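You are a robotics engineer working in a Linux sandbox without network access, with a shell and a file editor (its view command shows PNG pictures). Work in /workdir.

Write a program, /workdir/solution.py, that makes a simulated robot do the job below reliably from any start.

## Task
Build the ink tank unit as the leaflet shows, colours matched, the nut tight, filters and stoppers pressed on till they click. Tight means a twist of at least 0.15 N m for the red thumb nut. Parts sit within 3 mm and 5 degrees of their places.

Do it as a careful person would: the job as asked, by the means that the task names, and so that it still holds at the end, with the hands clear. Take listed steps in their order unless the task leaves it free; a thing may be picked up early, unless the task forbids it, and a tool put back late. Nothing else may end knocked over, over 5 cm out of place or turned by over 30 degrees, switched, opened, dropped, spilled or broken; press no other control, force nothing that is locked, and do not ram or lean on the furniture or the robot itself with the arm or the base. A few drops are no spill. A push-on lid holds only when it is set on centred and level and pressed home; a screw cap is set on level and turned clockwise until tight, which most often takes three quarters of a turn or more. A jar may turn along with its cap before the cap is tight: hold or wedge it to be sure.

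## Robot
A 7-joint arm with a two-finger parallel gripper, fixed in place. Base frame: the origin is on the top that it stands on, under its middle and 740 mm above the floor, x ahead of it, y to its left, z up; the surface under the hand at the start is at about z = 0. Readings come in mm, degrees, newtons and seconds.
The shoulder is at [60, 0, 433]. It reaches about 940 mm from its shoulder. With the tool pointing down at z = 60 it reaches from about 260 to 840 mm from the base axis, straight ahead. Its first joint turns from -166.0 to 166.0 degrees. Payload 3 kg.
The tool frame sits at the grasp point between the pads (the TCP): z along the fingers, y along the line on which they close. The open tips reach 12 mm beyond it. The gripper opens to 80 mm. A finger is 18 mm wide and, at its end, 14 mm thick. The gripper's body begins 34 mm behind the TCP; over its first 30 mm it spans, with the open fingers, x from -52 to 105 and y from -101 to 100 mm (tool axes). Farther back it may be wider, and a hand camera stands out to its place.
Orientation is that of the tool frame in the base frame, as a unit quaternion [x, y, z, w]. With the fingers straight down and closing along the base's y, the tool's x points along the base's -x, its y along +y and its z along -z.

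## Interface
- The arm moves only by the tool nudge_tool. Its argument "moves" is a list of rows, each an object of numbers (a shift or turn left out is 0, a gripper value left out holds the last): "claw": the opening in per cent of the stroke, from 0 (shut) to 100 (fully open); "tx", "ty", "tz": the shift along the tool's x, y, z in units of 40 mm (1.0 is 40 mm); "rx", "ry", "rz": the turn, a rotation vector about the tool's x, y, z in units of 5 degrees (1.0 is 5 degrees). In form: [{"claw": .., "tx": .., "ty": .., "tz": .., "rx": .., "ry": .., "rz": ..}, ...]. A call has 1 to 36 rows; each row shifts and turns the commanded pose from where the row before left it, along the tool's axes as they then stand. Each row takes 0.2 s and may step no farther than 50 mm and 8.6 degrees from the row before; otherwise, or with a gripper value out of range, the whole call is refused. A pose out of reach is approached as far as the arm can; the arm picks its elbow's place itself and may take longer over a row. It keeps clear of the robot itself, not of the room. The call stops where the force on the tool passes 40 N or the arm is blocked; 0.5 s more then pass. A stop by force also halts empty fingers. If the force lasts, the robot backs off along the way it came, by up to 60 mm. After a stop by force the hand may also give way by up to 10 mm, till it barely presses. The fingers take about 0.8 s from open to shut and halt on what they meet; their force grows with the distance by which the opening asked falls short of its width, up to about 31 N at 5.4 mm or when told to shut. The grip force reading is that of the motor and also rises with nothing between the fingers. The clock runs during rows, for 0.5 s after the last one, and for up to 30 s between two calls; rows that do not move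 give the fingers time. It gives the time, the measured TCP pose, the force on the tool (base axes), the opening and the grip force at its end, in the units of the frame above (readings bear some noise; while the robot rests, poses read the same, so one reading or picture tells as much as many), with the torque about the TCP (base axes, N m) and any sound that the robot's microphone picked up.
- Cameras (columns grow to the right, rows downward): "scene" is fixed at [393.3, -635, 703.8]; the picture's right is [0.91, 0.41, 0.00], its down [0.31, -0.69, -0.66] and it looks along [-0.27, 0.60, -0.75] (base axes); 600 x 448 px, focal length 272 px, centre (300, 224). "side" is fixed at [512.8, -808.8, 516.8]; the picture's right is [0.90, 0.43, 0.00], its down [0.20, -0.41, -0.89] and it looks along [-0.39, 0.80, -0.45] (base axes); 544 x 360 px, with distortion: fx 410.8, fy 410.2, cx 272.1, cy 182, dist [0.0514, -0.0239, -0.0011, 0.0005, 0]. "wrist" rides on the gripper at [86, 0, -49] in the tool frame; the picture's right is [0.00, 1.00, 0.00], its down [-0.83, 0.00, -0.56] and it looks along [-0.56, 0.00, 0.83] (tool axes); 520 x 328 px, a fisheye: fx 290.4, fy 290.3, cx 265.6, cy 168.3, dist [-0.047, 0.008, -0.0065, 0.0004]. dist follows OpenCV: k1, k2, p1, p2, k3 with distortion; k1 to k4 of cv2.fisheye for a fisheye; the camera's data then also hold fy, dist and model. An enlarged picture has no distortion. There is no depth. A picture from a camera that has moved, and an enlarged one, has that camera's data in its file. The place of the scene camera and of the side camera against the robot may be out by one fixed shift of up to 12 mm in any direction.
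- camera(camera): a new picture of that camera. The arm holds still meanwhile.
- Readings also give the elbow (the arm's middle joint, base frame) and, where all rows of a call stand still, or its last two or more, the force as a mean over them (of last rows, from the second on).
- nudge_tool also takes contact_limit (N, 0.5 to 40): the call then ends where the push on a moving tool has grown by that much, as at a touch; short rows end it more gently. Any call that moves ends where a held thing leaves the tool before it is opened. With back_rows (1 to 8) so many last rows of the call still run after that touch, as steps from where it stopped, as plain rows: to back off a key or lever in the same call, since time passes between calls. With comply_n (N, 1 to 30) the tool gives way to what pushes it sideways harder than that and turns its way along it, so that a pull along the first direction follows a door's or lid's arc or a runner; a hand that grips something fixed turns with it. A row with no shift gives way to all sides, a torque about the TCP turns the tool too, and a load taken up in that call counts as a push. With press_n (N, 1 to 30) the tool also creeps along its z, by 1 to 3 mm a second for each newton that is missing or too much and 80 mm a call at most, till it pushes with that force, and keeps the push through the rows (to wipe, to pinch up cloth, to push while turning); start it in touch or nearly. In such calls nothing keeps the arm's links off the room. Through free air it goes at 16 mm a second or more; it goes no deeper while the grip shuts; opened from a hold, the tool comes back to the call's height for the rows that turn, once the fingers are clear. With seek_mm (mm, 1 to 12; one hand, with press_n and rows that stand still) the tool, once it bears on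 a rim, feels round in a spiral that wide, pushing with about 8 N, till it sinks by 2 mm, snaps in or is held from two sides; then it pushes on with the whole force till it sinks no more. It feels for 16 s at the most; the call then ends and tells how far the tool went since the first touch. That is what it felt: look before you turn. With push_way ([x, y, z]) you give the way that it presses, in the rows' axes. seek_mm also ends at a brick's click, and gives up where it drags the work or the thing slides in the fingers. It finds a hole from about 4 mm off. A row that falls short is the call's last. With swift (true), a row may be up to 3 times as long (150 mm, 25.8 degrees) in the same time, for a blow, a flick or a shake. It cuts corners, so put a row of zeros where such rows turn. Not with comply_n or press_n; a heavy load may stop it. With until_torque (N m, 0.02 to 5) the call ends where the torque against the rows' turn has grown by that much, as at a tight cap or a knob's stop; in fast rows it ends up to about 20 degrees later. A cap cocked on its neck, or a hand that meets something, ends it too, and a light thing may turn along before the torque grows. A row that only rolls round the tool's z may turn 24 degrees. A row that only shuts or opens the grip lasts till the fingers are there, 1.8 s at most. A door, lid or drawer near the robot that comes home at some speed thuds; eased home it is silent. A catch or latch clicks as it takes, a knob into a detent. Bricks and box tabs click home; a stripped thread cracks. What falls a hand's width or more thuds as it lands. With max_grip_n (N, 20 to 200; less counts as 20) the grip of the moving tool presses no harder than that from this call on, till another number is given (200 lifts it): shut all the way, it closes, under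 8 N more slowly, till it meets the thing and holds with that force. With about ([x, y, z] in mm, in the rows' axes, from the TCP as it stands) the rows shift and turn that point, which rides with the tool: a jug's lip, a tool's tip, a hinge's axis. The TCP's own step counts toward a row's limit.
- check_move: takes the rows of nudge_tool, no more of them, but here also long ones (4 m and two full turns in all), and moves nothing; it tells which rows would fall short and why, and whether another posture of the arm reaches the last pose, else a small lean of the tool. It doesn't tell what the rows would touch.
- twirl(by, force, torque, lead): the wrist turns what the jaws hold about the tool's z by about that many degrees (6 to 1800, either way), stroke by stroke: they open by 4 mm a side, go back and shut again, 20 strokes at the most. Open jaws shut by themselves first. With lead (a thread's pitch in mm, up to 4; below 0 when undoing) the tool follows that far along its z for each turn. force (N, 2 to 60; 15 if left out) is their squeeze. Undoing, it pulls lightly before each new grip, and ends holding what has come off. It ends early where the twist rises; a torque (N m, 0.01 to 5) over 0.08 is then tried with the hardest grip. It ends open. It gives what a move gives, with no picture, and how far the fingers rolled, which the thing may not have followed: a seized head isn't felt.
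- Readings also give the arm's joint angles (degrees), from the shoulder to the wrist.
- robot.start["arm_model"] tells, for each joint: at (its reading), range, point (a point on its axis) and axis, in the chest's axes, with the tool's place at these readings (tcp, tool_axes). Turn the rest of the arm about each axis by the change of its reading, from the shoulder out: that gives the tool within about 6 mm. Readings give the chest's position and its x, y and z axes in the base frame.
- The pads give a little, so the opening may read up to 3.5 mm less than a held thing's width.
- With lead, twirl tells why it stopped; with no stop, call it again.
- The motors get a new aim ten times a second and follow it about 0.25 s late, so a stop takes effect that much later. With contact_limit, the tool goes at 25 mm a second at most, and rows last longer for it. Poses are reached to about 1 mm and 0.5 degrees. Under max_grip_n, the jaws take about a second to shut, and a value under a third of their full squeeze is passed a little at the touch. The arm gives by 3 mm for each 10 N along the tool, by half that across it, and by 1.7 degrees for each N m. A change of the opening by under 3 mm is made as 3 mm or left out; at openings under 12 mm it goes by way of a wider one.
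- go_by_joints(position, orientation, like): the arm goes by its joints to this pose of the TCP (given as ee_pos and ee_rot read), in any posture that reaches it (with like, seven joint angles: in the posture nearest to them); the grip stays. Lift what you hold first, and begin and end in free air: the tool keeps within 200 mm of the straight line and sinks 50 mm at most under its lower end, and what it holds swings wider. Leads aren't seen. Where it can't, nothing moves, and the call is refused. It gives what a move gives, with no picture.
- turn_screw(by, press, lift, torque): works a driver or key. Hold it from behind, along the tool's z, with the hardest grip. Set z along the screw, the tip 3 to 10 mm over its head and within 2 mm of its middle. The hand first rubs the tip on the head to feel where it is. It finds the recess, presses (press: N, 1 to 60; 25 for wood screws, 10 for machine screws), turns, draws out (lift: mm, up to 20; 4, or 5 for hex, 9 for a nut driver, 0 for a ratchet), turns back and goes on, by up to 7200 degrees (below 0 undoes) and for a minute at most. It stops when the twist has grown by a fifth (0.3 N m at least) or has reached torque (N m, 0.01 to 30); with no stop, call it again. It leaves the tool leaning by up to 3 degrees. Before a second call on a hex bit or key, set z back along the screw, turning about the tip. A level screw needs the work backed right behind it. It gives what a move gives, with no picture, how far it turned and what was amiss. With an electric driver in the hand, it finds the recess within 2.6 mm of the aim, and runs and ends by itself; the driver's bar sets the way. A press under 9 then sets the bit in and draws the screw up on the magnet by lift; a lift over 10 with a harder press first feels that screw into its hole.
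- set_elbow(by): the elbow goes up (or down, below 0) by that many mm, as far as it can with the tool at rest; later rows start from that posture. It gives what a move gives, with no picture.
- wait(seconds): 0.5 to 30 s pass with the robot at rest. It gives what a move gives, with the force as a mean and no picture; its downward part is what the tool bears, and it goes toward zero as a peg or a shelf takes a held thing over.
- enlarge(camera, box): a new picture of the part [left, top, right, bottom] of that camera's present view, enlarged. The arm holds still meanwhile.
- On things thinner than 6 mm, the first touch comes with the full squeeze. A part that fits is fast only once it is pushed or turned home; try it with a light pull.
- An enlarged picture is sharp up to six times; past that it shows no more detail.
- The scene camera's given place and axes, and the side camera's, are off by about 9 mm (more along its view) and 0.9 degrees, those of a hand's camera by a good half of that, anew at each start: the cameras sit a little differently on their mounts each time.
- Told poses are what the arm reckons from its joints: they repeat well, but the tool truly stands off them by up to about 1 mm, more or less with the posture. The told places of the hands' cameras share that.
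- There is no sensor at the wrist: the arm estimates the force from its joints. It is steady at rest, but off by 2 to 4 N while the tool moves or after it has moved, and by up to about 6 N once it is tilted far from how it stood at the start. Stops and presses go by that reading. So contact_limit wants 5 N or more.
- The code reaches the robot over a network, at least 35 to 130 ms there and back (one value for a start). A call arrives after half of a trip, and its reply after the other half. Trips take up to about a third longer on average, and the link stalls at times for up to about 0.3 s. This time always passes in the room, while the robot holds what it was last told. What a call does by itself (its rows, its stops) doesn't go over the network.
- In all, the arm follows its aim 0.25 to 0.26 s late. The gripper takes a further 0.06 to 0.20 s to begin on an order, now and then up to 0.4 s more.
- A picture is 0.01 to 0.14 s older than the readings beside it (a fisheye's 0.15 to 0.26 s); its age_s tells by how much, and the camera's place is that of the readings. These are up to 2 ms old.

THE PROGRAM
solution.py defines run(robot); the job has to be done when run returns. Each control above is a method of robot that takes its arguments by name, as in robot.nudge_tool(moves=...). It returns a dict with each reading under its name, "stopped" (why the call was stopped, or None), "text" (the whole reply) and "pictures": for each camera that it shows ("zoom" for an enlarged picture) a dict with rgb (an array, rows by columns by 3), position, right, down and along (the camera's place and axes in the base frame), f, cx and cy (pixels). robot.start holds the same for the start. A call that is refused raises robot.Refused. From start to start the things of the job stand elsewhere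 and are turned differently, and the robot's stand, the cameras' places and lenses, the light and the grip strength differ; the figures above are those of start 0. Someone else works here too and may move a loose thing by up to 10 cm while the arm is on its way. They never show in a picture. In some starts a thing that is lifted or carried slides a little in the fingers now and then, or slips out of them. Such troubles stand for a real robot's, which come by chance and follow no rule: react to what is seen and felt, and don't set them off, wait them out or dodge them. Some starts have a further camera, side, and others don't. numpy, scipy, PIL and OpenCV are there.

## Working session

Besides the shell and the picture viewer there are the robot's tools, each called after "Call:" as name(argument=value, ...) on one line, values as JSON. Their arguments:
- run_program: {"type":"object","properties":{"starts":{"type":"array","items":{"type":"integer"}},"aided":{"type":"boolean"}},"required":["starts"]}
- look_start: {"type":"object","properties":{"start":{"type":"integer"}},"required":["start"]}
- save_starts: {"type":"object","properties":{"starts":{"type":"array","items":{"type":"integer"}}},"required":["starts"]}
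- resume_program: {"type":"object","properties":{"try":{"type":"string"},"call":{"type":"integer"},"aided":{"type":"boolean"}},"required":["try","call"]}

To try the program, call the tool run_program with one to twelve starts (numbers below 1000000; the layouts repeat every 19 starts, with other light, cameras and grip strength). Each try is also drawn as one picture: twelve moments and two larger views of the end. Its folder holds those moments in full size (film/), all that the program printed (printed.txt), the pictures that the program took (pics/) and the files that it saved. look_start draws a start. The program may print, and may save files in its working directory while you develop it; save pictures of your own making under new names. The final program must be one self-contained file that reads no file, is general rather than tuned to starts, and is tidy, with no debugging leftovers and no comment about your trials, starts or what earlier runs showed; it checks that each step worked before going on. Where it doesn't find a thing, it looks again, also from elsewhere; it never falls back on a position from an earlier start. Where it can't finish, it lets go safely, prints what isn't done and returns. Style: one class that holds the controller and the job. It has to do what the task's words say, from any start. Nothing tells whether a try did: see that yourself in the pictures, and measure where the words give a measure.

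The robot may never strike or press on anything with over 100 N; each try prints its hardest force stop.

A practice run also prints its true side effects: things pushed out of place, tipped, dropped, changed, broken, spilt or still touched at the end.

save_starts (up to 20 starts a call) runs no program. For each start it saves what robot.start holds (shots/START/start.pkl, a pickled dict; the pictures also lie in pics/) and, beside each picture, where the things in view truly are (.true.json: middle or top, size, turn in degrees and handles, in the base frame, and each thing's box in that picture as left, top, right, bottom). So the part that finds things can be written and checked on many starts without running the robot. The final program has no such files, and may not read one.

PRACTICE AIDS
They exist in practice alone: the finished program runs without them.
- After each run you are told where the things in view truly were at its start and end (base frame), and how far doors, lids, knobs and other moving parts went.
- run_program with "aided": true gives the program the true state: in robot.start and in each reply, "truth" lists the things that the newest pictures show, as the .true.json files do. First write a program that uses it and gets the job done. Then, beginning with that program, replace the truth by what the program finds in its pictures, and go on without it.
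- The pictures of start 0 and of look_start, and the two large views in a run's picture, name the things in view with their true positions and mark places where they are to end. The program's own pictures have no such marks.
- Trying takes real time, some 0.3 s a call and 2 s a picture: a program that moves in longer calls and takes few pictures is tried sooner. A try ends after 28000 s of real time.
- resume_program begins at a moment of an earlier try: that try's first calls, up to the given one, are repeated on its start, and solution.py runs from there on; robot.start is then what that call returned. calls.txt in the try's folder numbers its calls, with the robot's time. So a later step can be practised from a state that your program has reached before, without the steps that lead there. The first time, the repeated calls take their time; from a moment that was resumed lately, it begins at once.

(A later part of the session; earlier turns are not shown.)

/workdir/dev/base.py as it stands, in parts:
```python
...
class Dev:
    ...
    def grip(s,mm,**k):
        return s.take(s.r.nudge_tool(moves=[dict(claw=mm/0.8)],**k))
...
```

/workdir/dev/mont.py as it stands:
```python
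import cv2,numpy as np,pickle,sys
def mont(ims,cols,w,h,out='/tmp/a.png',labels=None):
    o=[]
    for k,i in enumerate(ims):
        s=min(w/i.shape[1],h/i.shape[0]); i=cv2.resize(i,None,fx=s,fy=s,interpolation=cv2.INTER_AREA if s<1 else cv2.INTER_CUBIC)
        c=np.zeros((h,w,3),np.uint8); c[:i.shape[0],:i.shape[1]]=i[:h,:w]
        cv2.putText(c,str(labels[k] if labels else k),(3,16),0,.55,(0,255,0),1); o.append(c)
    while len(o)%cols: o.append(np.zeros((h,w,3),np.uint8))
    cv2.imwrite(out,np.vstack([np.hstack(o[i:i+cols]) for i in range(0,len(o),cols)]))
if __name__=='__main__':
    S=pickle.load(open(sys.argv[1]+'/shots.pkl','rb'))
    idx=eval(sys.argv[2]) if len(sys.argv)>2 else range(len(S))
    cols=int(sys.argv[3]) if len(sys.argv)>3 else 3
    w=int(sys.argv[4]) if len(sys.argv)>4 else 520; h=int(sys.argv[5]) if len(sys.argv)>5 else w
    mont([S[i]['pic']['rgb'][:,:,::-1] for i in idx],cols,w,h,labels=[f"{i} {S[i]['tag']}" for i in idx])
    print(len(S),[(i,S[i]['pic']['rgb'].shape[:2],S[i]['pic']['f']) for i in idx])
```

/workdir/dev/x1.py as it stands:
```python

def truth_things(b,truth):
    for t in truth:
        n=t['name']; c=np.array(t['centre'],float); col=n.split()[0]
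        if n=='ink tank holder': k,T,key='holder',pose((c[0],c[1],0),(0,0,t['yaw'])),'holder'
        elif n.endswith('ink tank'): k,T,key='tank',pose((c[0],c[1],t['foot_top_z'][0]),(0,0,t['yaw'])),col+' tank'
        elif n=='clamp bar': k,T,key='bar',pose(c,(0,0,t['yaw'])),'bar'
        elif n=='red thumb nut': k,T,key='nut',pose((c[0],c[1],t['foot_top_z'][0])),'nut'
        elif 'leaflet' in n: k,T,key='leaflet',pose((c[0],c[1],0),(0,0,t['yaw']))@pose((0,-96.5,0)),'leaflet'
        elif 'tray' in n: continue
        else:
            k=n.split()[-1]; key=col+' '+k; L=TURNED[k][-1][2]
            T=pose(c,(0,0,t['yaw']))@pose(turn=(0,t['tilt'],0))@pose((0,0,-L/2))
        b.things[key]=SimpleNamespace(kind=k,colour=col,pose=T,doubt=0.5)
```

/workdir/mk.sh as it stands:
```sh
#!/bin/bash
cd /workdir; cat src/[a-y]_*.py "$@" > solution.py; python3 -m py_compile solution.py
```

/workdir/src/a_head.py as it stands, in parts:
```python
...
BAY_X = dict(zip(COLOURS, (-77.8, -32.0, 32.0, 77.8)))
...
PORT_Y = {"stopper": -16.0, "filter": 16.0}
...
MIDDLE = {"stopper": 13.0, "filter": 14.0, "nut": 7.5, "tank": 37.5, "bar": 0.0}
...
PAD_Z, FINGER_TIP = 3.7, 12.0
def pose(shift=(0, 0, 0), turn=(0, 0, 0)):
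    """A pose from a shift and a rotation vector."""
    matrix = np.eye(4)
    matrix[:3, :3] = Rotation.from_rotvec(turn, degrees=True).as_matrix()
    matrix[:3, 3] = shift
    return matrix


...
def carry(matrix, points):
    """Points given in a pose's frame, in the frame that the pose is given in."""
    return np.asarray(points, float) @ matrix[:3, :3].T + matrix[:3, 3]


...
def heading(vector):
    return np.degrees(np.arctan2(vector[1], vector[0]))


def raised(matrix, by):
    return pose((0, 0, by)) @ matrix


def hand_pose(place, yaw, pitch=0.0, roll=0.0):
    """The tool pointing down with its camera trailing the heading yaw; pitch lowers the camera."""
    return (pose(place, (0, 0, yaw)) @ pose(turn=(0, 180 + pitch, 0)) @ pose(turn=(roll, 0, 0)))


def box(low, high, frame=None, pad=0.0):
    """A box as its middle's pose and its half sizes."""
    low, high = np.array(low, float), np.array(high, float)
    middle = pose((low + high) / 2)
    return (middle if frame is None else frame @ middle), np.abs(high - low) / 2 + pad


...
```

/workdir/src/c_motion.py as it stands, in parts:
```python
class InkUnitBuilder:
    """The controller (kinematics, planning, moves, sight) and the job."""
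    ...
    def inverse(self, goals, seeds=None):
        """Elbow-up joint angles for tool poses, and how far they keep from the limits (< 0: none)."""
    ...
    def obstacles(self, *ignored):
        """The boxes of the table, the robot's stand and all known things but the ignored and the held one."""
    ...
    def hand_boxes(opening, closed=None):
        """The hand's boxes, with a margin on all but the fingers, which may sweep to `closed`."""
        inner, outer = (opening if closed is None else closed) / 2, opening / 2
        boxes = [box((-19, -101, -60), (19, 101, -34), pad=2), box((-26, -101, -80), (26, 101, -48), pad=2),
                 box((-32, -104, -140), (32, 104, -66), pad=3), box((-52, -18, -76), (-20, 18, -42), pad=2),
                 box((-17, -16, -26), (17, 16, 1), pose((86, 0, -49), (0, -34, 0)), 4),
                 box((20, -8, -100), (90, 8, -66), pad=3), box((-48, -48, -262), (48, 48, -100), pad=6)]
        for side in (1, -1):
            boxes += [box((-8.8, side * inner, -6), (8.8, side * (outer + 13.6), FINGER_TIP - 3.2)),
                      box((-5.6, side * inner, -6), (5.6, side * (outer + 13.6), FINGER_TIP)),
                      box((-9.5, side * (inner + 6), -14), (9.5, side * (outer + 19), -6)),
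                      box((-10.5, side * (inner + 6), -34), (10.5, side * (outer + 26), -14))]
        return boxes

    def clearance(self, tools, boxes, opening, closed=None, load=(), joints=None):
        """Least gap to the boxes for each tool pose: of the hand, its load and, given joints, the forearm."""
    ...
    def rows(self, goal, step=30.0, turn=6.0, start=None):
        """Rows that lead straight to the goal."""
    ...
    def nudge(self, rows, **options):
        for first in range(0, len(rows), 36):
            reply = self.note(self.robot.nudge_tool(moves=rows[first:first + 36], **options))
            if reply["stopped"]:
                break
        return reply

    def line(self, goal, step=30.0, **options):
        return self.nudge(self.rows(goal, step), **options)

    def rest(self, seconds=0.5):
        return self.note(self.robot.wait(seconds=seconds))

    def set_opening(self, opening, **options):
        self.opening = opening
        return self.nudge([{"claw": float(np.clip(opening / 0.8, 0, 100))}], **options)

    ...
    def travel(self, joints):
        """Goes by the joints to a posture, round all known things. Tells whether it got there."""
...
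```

Call:
run_program(starts=[4], aided=true)

```text
start 4: the program ran to its end; ended at 162 s after 102 calls; force stops 2, the hardest at 87 N; side effects: none; picture: runs/007_start4/film.png
truly, at the start (base frame, mm): ink tank holder middle [400.0, 266.0, 53.0], turned 0.0 degrees; cyan ink tank middle [210.0, 269.0, 48.0], turned 0.0 degrees; magenta ink tank middle [436.0, 374.0, 42.0], turned -108.0 degrees; yellow ink tank middle [210.0, 195.0, 48.0], turned 0.0 degrees; black ink tank middle [332.0, 382.0, 42.0], turned -172.0 degrees; clamp bar middle [90.0, 286.0, 19.0], turned 90.0 degrees; cyan stopper middle [746.0, 249.0, 14.0], turned 91.0 degrees; cyan air filter middle [738.0, 297.0, 15.0], turned -107.0 degrees; magenta stopper middle [603.0, 75.0, 8.0], turned 118.0 degrees; magenta air filter middle [750.0, 384.0, 15.0], turned 86.0 degrees; yellow stopper middle [684.0, 179.0, 14.0], turned -147.0 degrees; yellow air filter middle [409.0, 448.0, 9.0], turned 60.0 degrees; black stopper middle [689.0, 235.0, 14.0], turned -86.0 degrees; black air filter middle [714.0, 343.0, 15.0], turned -12.0 degrees; red thumb nut middle [638.0, 298.0, 14.0], turned 140.0 degrees; ink unit leaflet middle [400.0, 586.0, 133.0], turned 0.0 degrees
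truly, at the end (base frame, mm): ink tank holder middle [400.0, 266.0, 53.0], turned 0.0 degrees; cyan ink tank middle [210.0, 269.0, 48.0], turned 0.0 degrees; magenta ink tank middle [436.0, 374.0, 42.0], turned -108.0 degrees; yellow ink tank middle [210.0, 195.0, 48.0], turned 0.0 degrees; black ink tank middle [332.0, 382.0, 42.0], turned -172.0 degrees; clamp bar middle [90.0, 286.0, 19.0], turned 90.0 degrees; cyan stopper middle [746.0, 249.0, 14.0], turned 91.0 degrees; cyan air filter middle [738.0, 297.0, 15.0], turned -107.0 degrees; magenta stopper middle [603.0, 75.0, 8.0], turned 118.0 degrees; magenta air filter middle [750.0, 384.0, 15.0], turned 86.0 degrees; yellow stopper middle [684.0, 179.0, 14.0], turned -147.0 degrees; yellow air filter middle [409.0, 448.0, 9.0], turned 60.0 degrees; black stopper middle [689.0, 235.0, 14.0], turned -86.0 degrees; black air filter middle [714.0, 343.0, 15.0], turned -12.0 degrees; red thumb nut middle [638.0, 298.0, 14.0], turned 140.0 degrees; ink tank tray middle [110.0, 306.0, 7.0], turned 0.0 degrees
as far along as the tool got
   [442.4   3.9  51.5] [ 2.1 -0.5  0. ]
False room [-1.] q [105.8   99.   -40.02 153.53  13.28 -33.   103.67] dq [-1.6  -2.5  -2.68  1.67 -6.38  0.   -0.67] err [-14.86 -81.2  -10.16] [25.11 -0.79  0.73] later [-14.54 -81.4  -10.79] dt 2.5999999999999943
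-55 [449.7  22.9  57. ] [-0.6 -0.6 -1.5] stopped in row 4: the force on the tool changed by as much as was asked; the commanded pose now lies on the row's line, as far along as the tool got
   [449.7  22.8  57.1] [-0.1 -0.6 -2.4]
True room [42.39] q [ 10.46  38.57   2.28 131.61   6.81  34.48   6.09] dq [-0.46  0.03  0.42  0.09 -0.61 -0.18  0.31] err [-0.17  0.2   0.36] [ 0.05  0.07 -0.22] later [-0.08  0.1   0.18] dt 10.400000000000006
25 [450.2  99.9  14.9] [-1.7  0.  -0.7] stopped in row 10: the force on the tool changed by as much as was asked; the commanded pose now lies on the row's line, as far along as the tool got
   [450.2  99.9  14.9] [-1.7 -0.1 -0.7]
True room [-1.] q [-22.66   2.81   0.06 174.     0.05  -1.33 -22.65] dq [ 0.36 -0.01  2.14 -0.2   8.55  0.33 -6.15] err [-42.5 -17.5 -16.9] [ 1.61 -4.24 -0.11] later [-42.5 -17.8 -16.3] dt 3.299999999999983
(169, 11, 22) 180 -25 [-1.    1.29] [   1.07   43.57    1.4   172.71   -0.04  -11.28 -177.65] [ 40.   -28.83]
(169, 11, 22) 180 -35 [4.73 5.96] [   0.53   40.87    1.84  168.04    1.13    6.09 -178.85] [40.   -8.59]
True room [4.73] q [   2.51   16.03    0.51  169.27    3.25   29.7  -180.27] dq [ 1.19 -0.03 -0.81  0.03  0.75 -0.   -0.43] err [-0.23 -0.2   0.3 ] [-0.   -0.02 -0.  ] later [-0.06 -0.2   0.18] dt 5.599999999999994
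    every row is in reach
(169, 11, 22) 180 -45 [14.57 11.87] [   0.94   41.38    1.53  162.13    2.09   21.48 -179.74] [ 40.   -25.73]
True room [14.57] q [   1.88   23.69    0.44  159.43    2.23   41.88 -179.92] dq [-0.78  0.01  0.56  0.07 -0.53 -0.18  0.52] err [ 0.21 -0.    0.23] [-0.11 -0.03  0.04] later [ 0.21 -0.    0.09] dt 2.3999999999999773
    every row is in reach
(169, 11, 22) 0 25 [-1.    1.31] [  1.07  43.57   1.4  172.69  -0.04 -11.27   2.34] [ -3.41 -35.67]
(21, -161, 16) 90 -25 [4.37 7.97] [ -92.89   40.26   -4.7   166.03   -0.96   -1.37 -186.19] [ 40.   -13.04]
(21, -161, 16) 90 -35 [13.9  13.39] [ -92.98   39.53   -4.9   160.61   -5.16   14.76 -182.33] [ 40.   -14.59]
(21, -161, 16) 90 -45 [23.94 19.79] [ -94.28   41.22   -3.45  154.21   -6.59   29.47 -180.72] [ 38.98 -31.73]
(21, -161, 16) -90 25 [4.39 7.98] [-92.9   40.27  -4.7  166.02  -0.96  -1.36  -6.19] [ 40.   -16.67]
```

```bash
cd /workdir; cat $(ls -d runs/* | tail -1)/printed.txt
```

```text
True room [18.3] q [ 14.37   4.73   0.   155.7    0.01  19.57  14.38] dq [ 0.63 -0.03 -0.6   0.    0.09  0.03  0.02] err [ 0.1 -0.4  0.5] [0.   0.11 0.11] later [ 0.  -0.1  0.2] dt 3.1
True room [18.29] q [  14.39    4.72    0.    155.71    0.01   19.57 -135.61] dq [-4.79 -0.02  4.5   0.09 -0.51 -0.17  0.41] err [0. 0. 0.] [0.36 0.02 0.13] later [0. 0. 0.] dt 5.6000000000000005
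True room [5.27] q [ 18.26   4.73  -3.69 155.71   0.91  19.57 113.73] dq [ 2.34  0.07 -2.21 -0.11  0.09  0.03  0.07] err [0.21 0.06 0.3 ] [-0.01 -0.16  0.14] later [0.21 0.06 0.3 ] dt 7.799999999999999
refused it found no way there; nothing moved
False room [-1.] q [ 77.81  72.67 -38.67 158.63   5.37 -33.    67.34] dq [  4.39 -26.57 -32.13  -0.53 -22.77  19.5  -13.04] err [-140.93 -117.1   -57.06] [28.98 12.72 -0.07] later [-140.86 -117.2   -56.99] dt 5.0
small moves
tx 0.3 [ 0.  0. -0.] [ 0.  0. -0.] [-3.9  0.9  1.1]
tx 0.3 [ 0.  0. -0.] [ 0.  0. -0.] [-3.8  0.8  1.2]
tx 0.3 [ 0.52 -0.25  0.02] [ 0.57 -0.21  0.09] [-3.1  0.9  1.6]
tx -0.3 [0. 0. 0.] [0. 0. 0.] [-3.3  0.9  1.7]
tx -0.3 [-0.88  0.52  0.23] [-0.88  0.52  0.23] [-3.2  0.8  2. ]
ty 0.5 [ 0.  0. -0.] [ 0.  0. -0.] [-3.1  0.8  1.9]
ty 0.5 [ 0.  0. -0.] [ 0.  0. -0.] [-3.1  0.9  1.8]
ty -0.5 [ 0.  0. -0.] [ 0.  0. -0.] [-3.3  0.7  1.7]
ty -0.5 [ 0.  0. -0.] [ 0.  0. -0.] [-3.1  0.8  1.8]
tz 0.5 [ 0.11 -0.94  0.39] [ 0.11 -0.94  0.39] [-3.6  1.2  1.7]
tz -1 [ 0.13  0.76 -0.48] [ 0.13  0.76 -0.48] [-3.5  0.7  1. ]
True room [27.49] q [ 14.37  37.08   0.   146.51   0.    -3.59  14.38] dq [-0.37  0.02  0.4  -0.01  0.7  -0.11 -0.88] err [-0.5  0.1  0. ] [-0.23  0.   -0.23] later [-0.2  0.1 -0.1] dt 6.400000000000006
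0 [449.7  99.8  12.5] [-2.2 -0.7  1. ] stopped in row 11: the force on the tool changed by as much as was asked; the commanded pose now lies on the row's line, as far along as the tool got
   [449.8  99.8  12.5] [-2.  -0.6  0.7]
False room [-1.] q [ 35.93  51.72 -13.08 153.24   5.48 -33.    25.67] dq [-0.23 -4.82 -1.92  0.16 -6.48  6.7   4.13] err [ 48.38 -20.8   -0.8 ] [ 6.56 18.95  1.34] later [ 48.38 -20.4   -0.8 ] dt 4.5
-30 [438.8  91.4  34.5] [-0.6  1.3 -0.2] None
   [438.8  91.4  34.4] [-0.4  1.1 -0.1]
refused it found no way there; nothing moved
False room [-1.] q [ 77.44  76.11 -36.65 155.97   7.25 -33.    68.46] dq [-23.04 -53.91   6.65   7.53   4.55  14.9  -51.06] err [-70.85  -8.   -84.71] [ 6.08 25.26 -1.02] later [-70.99  -8.   -84.85] dt 2.799999999999997
-45 [450.9 100.6 108.2] [-1.3  1.4  0.2] None
   [450.9 100.6 108.2] [-1.3  1.2  0.3]
True room [-1.] q [ 94.8   91.89 -41.11 155.47   9.16 -33.    90.77] dq [ 1.9   1.71 -1.69  0.23 -5.66  0.    5.83] err [  -0.12 -117.9   -15.11] [30.18  0.26 -0.01] later [   0.01 -117.6   -15.26] dt 3.6000000000000085
-50 [442.4   4.1  51.4] [ 2.  -0.6  0.1] stopped in row 35: the force on the tool changed by as much as was asked; the commanded pose now lies on the row's line, as far along as the tool got
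   [442.4   3.9  51.5] [ 2.1 -0.5  0. ]
False room [-1.] q [105.8   99.   -40.02 153.53  13.28 -33.   103.67] dq [-1.6  -2.5  -2.68  1.67 -6.38  0.   -0.67] err [-14.86 -81.2  -10.16] [25.11 -0.79  0.73] later [-14.54 -81.4  -10.79] dt 2.5999999999999943
-55 [449.7  22.9  57. ] [-0.6 -0.6 -1.5] stopped in row 4: the force on the tool changed by as much as was asked; the commanded pose now lies on the row's line, as far along as the tool got
   [449.7  22.8  57.1] [-0.1 -0.6 -2.4]
True room [42.39] q [ 10.46  38.57   2.28 131.61   6.81  34.48   6.09] dq [-0.46  0.03  0.42  0.09 -0.61 -0.18  0.31] err [-0.17  0.2   0.36] [ 0.05  0.07 -0.22] later [-0.08  0.1   0.18] dt 10.400000000000006
25 [450.2  99.9  14.9] [-1.7  0.  -0.7] stopped in row 10: the force on the tool changed by as much as was asked; the commanded pose now lies on the row's line, as far along as the tool got
   [450.2  99.9  14.9] [-1.7 -0.1 -0.7]
True room [-1.] q [-22.66   2.81   0.06 174.     0.05  -1.33 -22.65] dq [ 0.36 -0.01  2.14 -0.2   8.55  0.33 -6.15] err [-42.5 -17.5 -16.9] [ 1.61 -4.24 -0.11] later [-42.5 -17.8 -16.3] dt 3.299999999999983
(169, 11, 22) 180 -25 [-1.    1.29] [   1.07   43.57    1.4   172.71   -0.04  -11.28 -177.65] [ 40.   -28.83]
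(169, 11, 22) 180 -35 [4.73 5.96] [   0.53   40.87    1.84  168.04    1.13    6.09 -178.85] [40.   -8.59]
True room [4.73] q [   2.51   16.03    0.51  169.27    3.25   29.7  -180.27] dq [ 1.19 -0.03 -0.81  0.03  0.75 -0.   -0.43] err [-0.23 -0.2   0.3 ] [-0.   -0.02 -0.  ] later [-0.06 -0.2   0.18] dt 5.599999999999994
    every row is in reach
(169, 11, 22) 180 -45 [14.57 11.87] [   0.94   41.38    1.53  162.13    2.09   21.48 -179.74] [ 40.   -25.73]
True room [14.57] q [   1.88   23.69    0.44  159.43    2.23   41.88 -179.92] dq [-0.78  0.01  0.56  0.07 -0.53 -0.18  0.52] err [ 0.21 -0.    0.23] [-0.11 -0.03  0.04] later [ 0.21 -0.    0.09] dt 2.3999999999999773
    every row is in reach
(169, 11, 22) 0 25 [-1.    1.31] [  1.07  43.57   1.4  172.69  -0.04 -11.27   2.34] [ -3.41 -35.67]
(21, -161, 16) 90 -25 [4.37 7.97] [ -92.89   40.26   -4.7   166.03   -0.96   -1.37 -186.19] [ 40.   -13.04]
(21, -161, 16) 90 -35 [13.9  13.39] [ -92.98   39.53   -4.9   160.61   -5.16   14.76 -182.33] [ 40.   -14.59]
(21, -161, 16) 90 -45 [23.94 19.79] [ -94.28   41.22   -3.45  154.21   -6.59   29.47 -180.72] [ 38.98 -31.73]
(21, -161, 16) -90 25 [4.39 7.98] [-92.9   40.27  -4.7  166.02  -0.96  -1.36  -6.19] [ 40.   -16.67]
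```

```bash
cd /workdir; python3 - <<'E'
import re
p='src/a_head.py'; s=open(p).read()
s=s.replace("pitch lowers the camera","pitch raises the camera")
open(p,'w').write(s)
p='src/c_motion.py'; s=open(p).read()
s=s.replace("""[box((-8.8, side * inner, -6), (8.8, side * (outer + 13.6), FINGER_TIP - 3.2)),
                      box((-5.6, side * inner, -6), (5.6, side * (outer + 13.6), FINGER_TIP)),""","""[box((-8.7, side * inner, -6), (8.7, side * (outer + 13.6), FINGER_TIP)),""")
open(p,'w').write(s)
p='dev/x1.py'; s=open(p).read()
s=s.replace("T=pose(c,(0,0,t['yaw']))@pose(turn=(0,t['tilt'],0))","T=pose(c,(0,0,t['yaw']+180))@pose(turn=(0,t['tilt'],0))")
s+='''
import time,pickle
np.set_printoptions(precision=2,suppress=True,linewidth=150)
def goto(b,T):
    q,room=b.inverse([T])
    if room[0]<0: raise RuntimeError('no ik %s'%q)
    ok=b.travel(q[0])
    if not ok: raise RuntimeError('no way')
def say(b,tag,r):
    extra=[l for l in r['text'].split('\\n') if not l.startswith(('time','ee_','force','ft_','finger','gripper','joint','elbow','chest'))]
    print(tag,b.tool[:3,3],'F',b.force,'M',r['ft_torque'],'gap',b.gap,r['gripper_force'],extra)
SHOTS=[]
def snap(b,X,mag,tag=''):
    b.rest(); t=carry(np.linalg.inv(b.tool),X)-[85.4,1.8,-42.7]
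    v=np.array([t[1],-.826*t[0]-.5636*t[2],-.5636*t[0]+.826*t[2]])
    r=np.hypot(v[0],v[1]); th=np.arctan2(r,v[2]); th*=1-.047*th**2+.008*th**4
    u=np.array([265.6,168.3])+290.4*th*v[:2]/max(r,1e-9); h=np.array([260,25])/mag; h[1]=min(h[1],20); u=np.clip(u,h,[520,328]-h)
    r=b.robot.enlarge(camera='wrist',box=[int(a) for a in (*(u-h),*(u+h))])
    SHOTS.append(dict(tag=tag,cam='zoom',pic=r['pictures']['zoom'],p=b.tool[:3,3].copy(),R=b.tool[:3,:3].copy(),gap=b.gap)); pickle.dump(SHOTS,open('shots.pkl','wb'))
def snapf(b,X,c='scene',mag=6,tag=''):
    P=b.robot.start['pictures'].get(c) or b.robot.camera(camera=c)['pictures'][c]; d=np.array(X)-P['position']; H,W=P['rgb'].shape[:2]
    u=np.array([P['cx'],P['cy']])+P['f']*np.array([d@P['right'],d@P['down']])/(d@P['along'])
    h=np.array([W,H])/2/mag; u=np.clip(u,h,[W,H]-h)
    r=b.robot.enlarge(camera=c,box=[int(a) for a in (*(u-h),*(u+h))])
    SHOTS.append(dict(tag=tag,cam='zoom',pic=r['pictures']['zoom'],p=b.tool[:3,3].copy(),R=b.tool[:3,:3].copy(),gap=b.gap,fixed=True)); pickle.dump(SHOTS,open('shots.pkl','wb'))
'''
open(p,'w').write(s)
E
cat > dev/e5.py <<'E'
def run(robot):
    b=InkUnitBuilder(robot); truth_things(b,robot.start['truth']); H=pose((399.5,265.6,0.5),(0,0,0.2))
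    for col in ('magenta','black'):
        t=b.things[col+' tank']; 
        if col=='magenta': t.pose=pose((435.8,373.1,0.5),(0,0,-107.5))
        else: t.pose=pose((-.4,-.6,0.5))@t.pose
        G=hand_pose((0,0,70),180); T=t.pose@G
        b.set_opening(62); goto(b,raised(T,40)); b.line(T,15); say(b,'shut',b.set_opening(0))
        t.grip=np.linalg.inv(b.tool)@t.pose; b.held=t
        say(b,'lift',b.line(raised(T,50)))
        P=H@pose((BAY_X[col],0,8))@G
        goto(b,raised(P,60)); b.line(raised(P,28)); snap(b,carry(P,(0,0,40)),2.5,'hover'); say(b,'hover',b.rest())
        say(b,'in',b.line(raised(P,-2),step=2,contact_limit=8)); say(b,'in',b.rest())
        b.set_opening(62); b.held=None; t.pose=H@pose((BAY_X[col],0,8)); b.line(raised(P,60))
    for nm,col in (('magenta stopper','magenta'),('cyan filter','black')):
        t=b.things[nm]; k=t.kind; a=t.pose[:3,2]; c=carry(t.pose,(0,0,MIDDLE[k]+1)); floor=c[2]-8.25
        T=hand_pose((0,0,0),heading(a),50)
        T[:3,3]=c-np.array([.4,.4,0])-PAD_Z*T[:3,2]; T[2,3]=floor+0.5+15.3
        print('clear',b.clearance([T],b.obstacles(t),26))
        b.set_opening(26); goto(b,raised(T,50)); snap(b,c,4,'pre'); b.line(raised(T,8)); say(b,'down',b.line(T,step=2,contact_limit=6)); snap(b,c,4,'down')
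        say(b,'shut',b.set_opening(0)); snap(b,c,4,'shut')
        t.grip=np.linalg.inv(b.tool)@t.pose; b.held=t
        say(b,'lift',b.line(raised(T,50))); snap(b,carry(b.tool,(0,0,4)),4,'lifted')
        port=carry(b.things[col+' tank'].pose,(0,PORT_Y[k],83))
        P=hand_pose((0,0,0),90,-40); P[:3,3]=port-P[:3,:3]@t.grip[:3,3]
        goto(b,raised(P,50)); b.line(raised(P,4)); snap(b,port,4,'hover'); snapf(b,port,'side',6,'hover'); say(b,'hover',b.rest())
        for z in (0,-1,-2,-3,-4,-5,-6,-7,-8,-9,-10):
            cmd=globals().get('cmd') if z else raised(P,4)
            r=b.nudge(b.rows(raised(P,z),1,start=cmd)); globals()['cmd']=raised(P,z); say(b,'z%d %.1f'%(z,b.tool[2,3]-P[2,3]),r)
            if abs(b.force[2])>26: break
        snap(b,port,4,'in'); snapf(b,port,'side',6,'in')
        b.line(raised(b.tool,1)); b.set_opening(24); b.held=None; t.pose=pose(port-[0,0,6]); b.line(raised(b.tool,40)); snap(b,port,4,'after')
E
./mk.sh dev/x1.py dev/e5.py
```

```text
(no output)
```

Call:
run_program(starts=[4], aided=true)

```text
start 4: the program crashed; ended at 8 s after 5 calls; force stops 0; side effects: iu tank magenta is still touched; picture: runs/008_start4/film.png
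truly, at the start (base frame, mm): ink tank holder middle [400.0, 266.0, 53.0], turned 0.0 degrees; cyan ink tank middle [210.0, 269.0, 48.0], turned 0.0 degrees; magenta ink tank middle [436.0, 374.0, 42.0], turned -108.0 degrees; yellow ink tank middle [210.0, 195.0, 48.0], turned 0.0 degrees; black ink tank middle [332.0, 382.0, 42.0], turned -172.0 degrees; clamp bar middle [90.0, 286.0, 19.0], turned 90.0 degrees; cyan stopper middle [746.0, 249.0, 14.0], turned 91.0 degrees; cyan air filter middle [738.0, 297.0, 15.0], turned -107.0 degrees; magenta stopper middle [603.0, 75.0, 8.0], turned 118.0 degrees; magenta air filter middle [750.0, 384.0, 15.0], turned 86.0 degrees; yellow stopper middle [684.0, 179.0, 14.0], turned -147.0 degrees; yellow air filter middle [409.0, 448.0, 9.0], turned 60.0 degrees; black stopper middle [689.0, 235.0, 14.0], turned -86.0 degrees; black air filter middle [714.0, 343.0, 15.0], turned -12.0 degrees; red thumb nut middle [638.0, 298.0, 14.0], turned 140.0 degrees; ink unit leaflet middle [400.0, 586.0, 133.0], turned 0.0 degrees
truly, at the end (base frame, mm): ink tank holder middle [400.0, 266.0, 53.0], turned 0.0 degrees; cyan ink tank middle [210.0, 269.0, 48.0], turned 0.0 degrees; magenta ink tank middle [435.0, 372.0, 90.0], turned -107.0 degrees; yellow ink tank middle [210.0, 195.0, 48.0], turned 0.0 degrees; black ink tank middle [332.0, 382.0, 42.0], turned -172.0 degrees; clamp bar middle [90.0, 286.0, 19.0], turned 90.0 degrees; cyan stopper middle [746.0, 249.0, 14.0], turned 91.0 degrees; cyan air filter middle [738.0, 297.0, 15.0], turned -107.0 degrees; magenta stopper middle [603.0, 75.0, 8.0], turned 118.0 degrees; magenta air filter middle [750.0, 384.0, 15.0], turned 86.0 degrees; yellow stopper middle [684.0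, 179.0, 14.0], turned -147.0 degrees; yellow air filter middle [409.0, 448.0, 9.0], turned 60.0 degrees; black stopper middle [689.0, 235.0, 14.0], turned -86.0 degrees; black air filter middle [714.0, 343.0, 15.0], turned -12.0 degrees; red thumb nut middle [638.0, 298.0, 14.0], turned 140.0 degrees; ink unit leaflet middle [400.0, 586.0, 133.0], turned 0.0 degrees
shut [435.5 373.8  71.1] F [-1.9 -0.6  2.4] M [0.13, -0.33, -0.09] gap 49.2 31.2 ['mean force: [-1.89, -0.63, 2.45]']
lift [435.5 372.2 119.9] F [-0.4  1.1 -1.6] M [-0.15, -0.18, 0.14] gap 49.2 30.9 []
Traceback (most recent call last):
  File "solution.py", line 392, in run
    goto(b,raised(P,60)); b.line(raised(P,28)); snap(b,carry(P,(0,0,40)),2.5,'hover'); say(b,'hover',b.rest())
    ~~~~^^^^^^^^^^^^^^^^
  File "solution.py", line 363, in goto
    if not ok: raise RuntimeError('no way')
               ^^^^^^^^^^^^^^^^^^^^^^^^^^^^
RuntimeError: no way
```

```bash
cd /workdir; R=$(ls -d runs/* | tail -1); cut -c1-260 $R/printed.txt; python3 dev/mont.py $R "range(len(S))" 5 360 360 >/dev/null
```

```text
shut [435.5 373.8  71.1] F [-1.9 -0.6  2.4] M [0.13, -0.33, -0.09] gap 49.2 31.2 ['mean force: [-1.89, -0.63, 2.45]']
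lift [435.5 372.2 119.9] F [-0.4  1.1 -1.6] M [-0.15, -0.18, 0.14] gap 49.2 30.9 []
Traceback (most recent call last):
  File "solution.py", line 392, in run
    goto(b,raised(P,60)); b.line(raised(P,28)); snap(b,carry(P,(0,0,40)),2.5,'hover'); say(b,'hover',b.rest())
    ~~~~^^^^^^^^^^^^^^^^
  File "solution.py", line 363, in goto
    if not ok: raise RuntimeError('no way')
               ^^^^^^^^^^^^^^^^^^^^^^^^^^^^
RuntimeError: no wayTraceback (most recent call last):
  File "/workdir/dev/mont.py", line 11, in <module>
    S=pickle.load(open(sys.argv[1]+'/shots.pkl','rb'))
                  ~~~~^^^^^^^^^^^^^^^^^^^^^^^^^^^^^^^
FileNotFoundError: [Errno 2] No such file or directory: 'runs/008_start4/shots.pkl'
```

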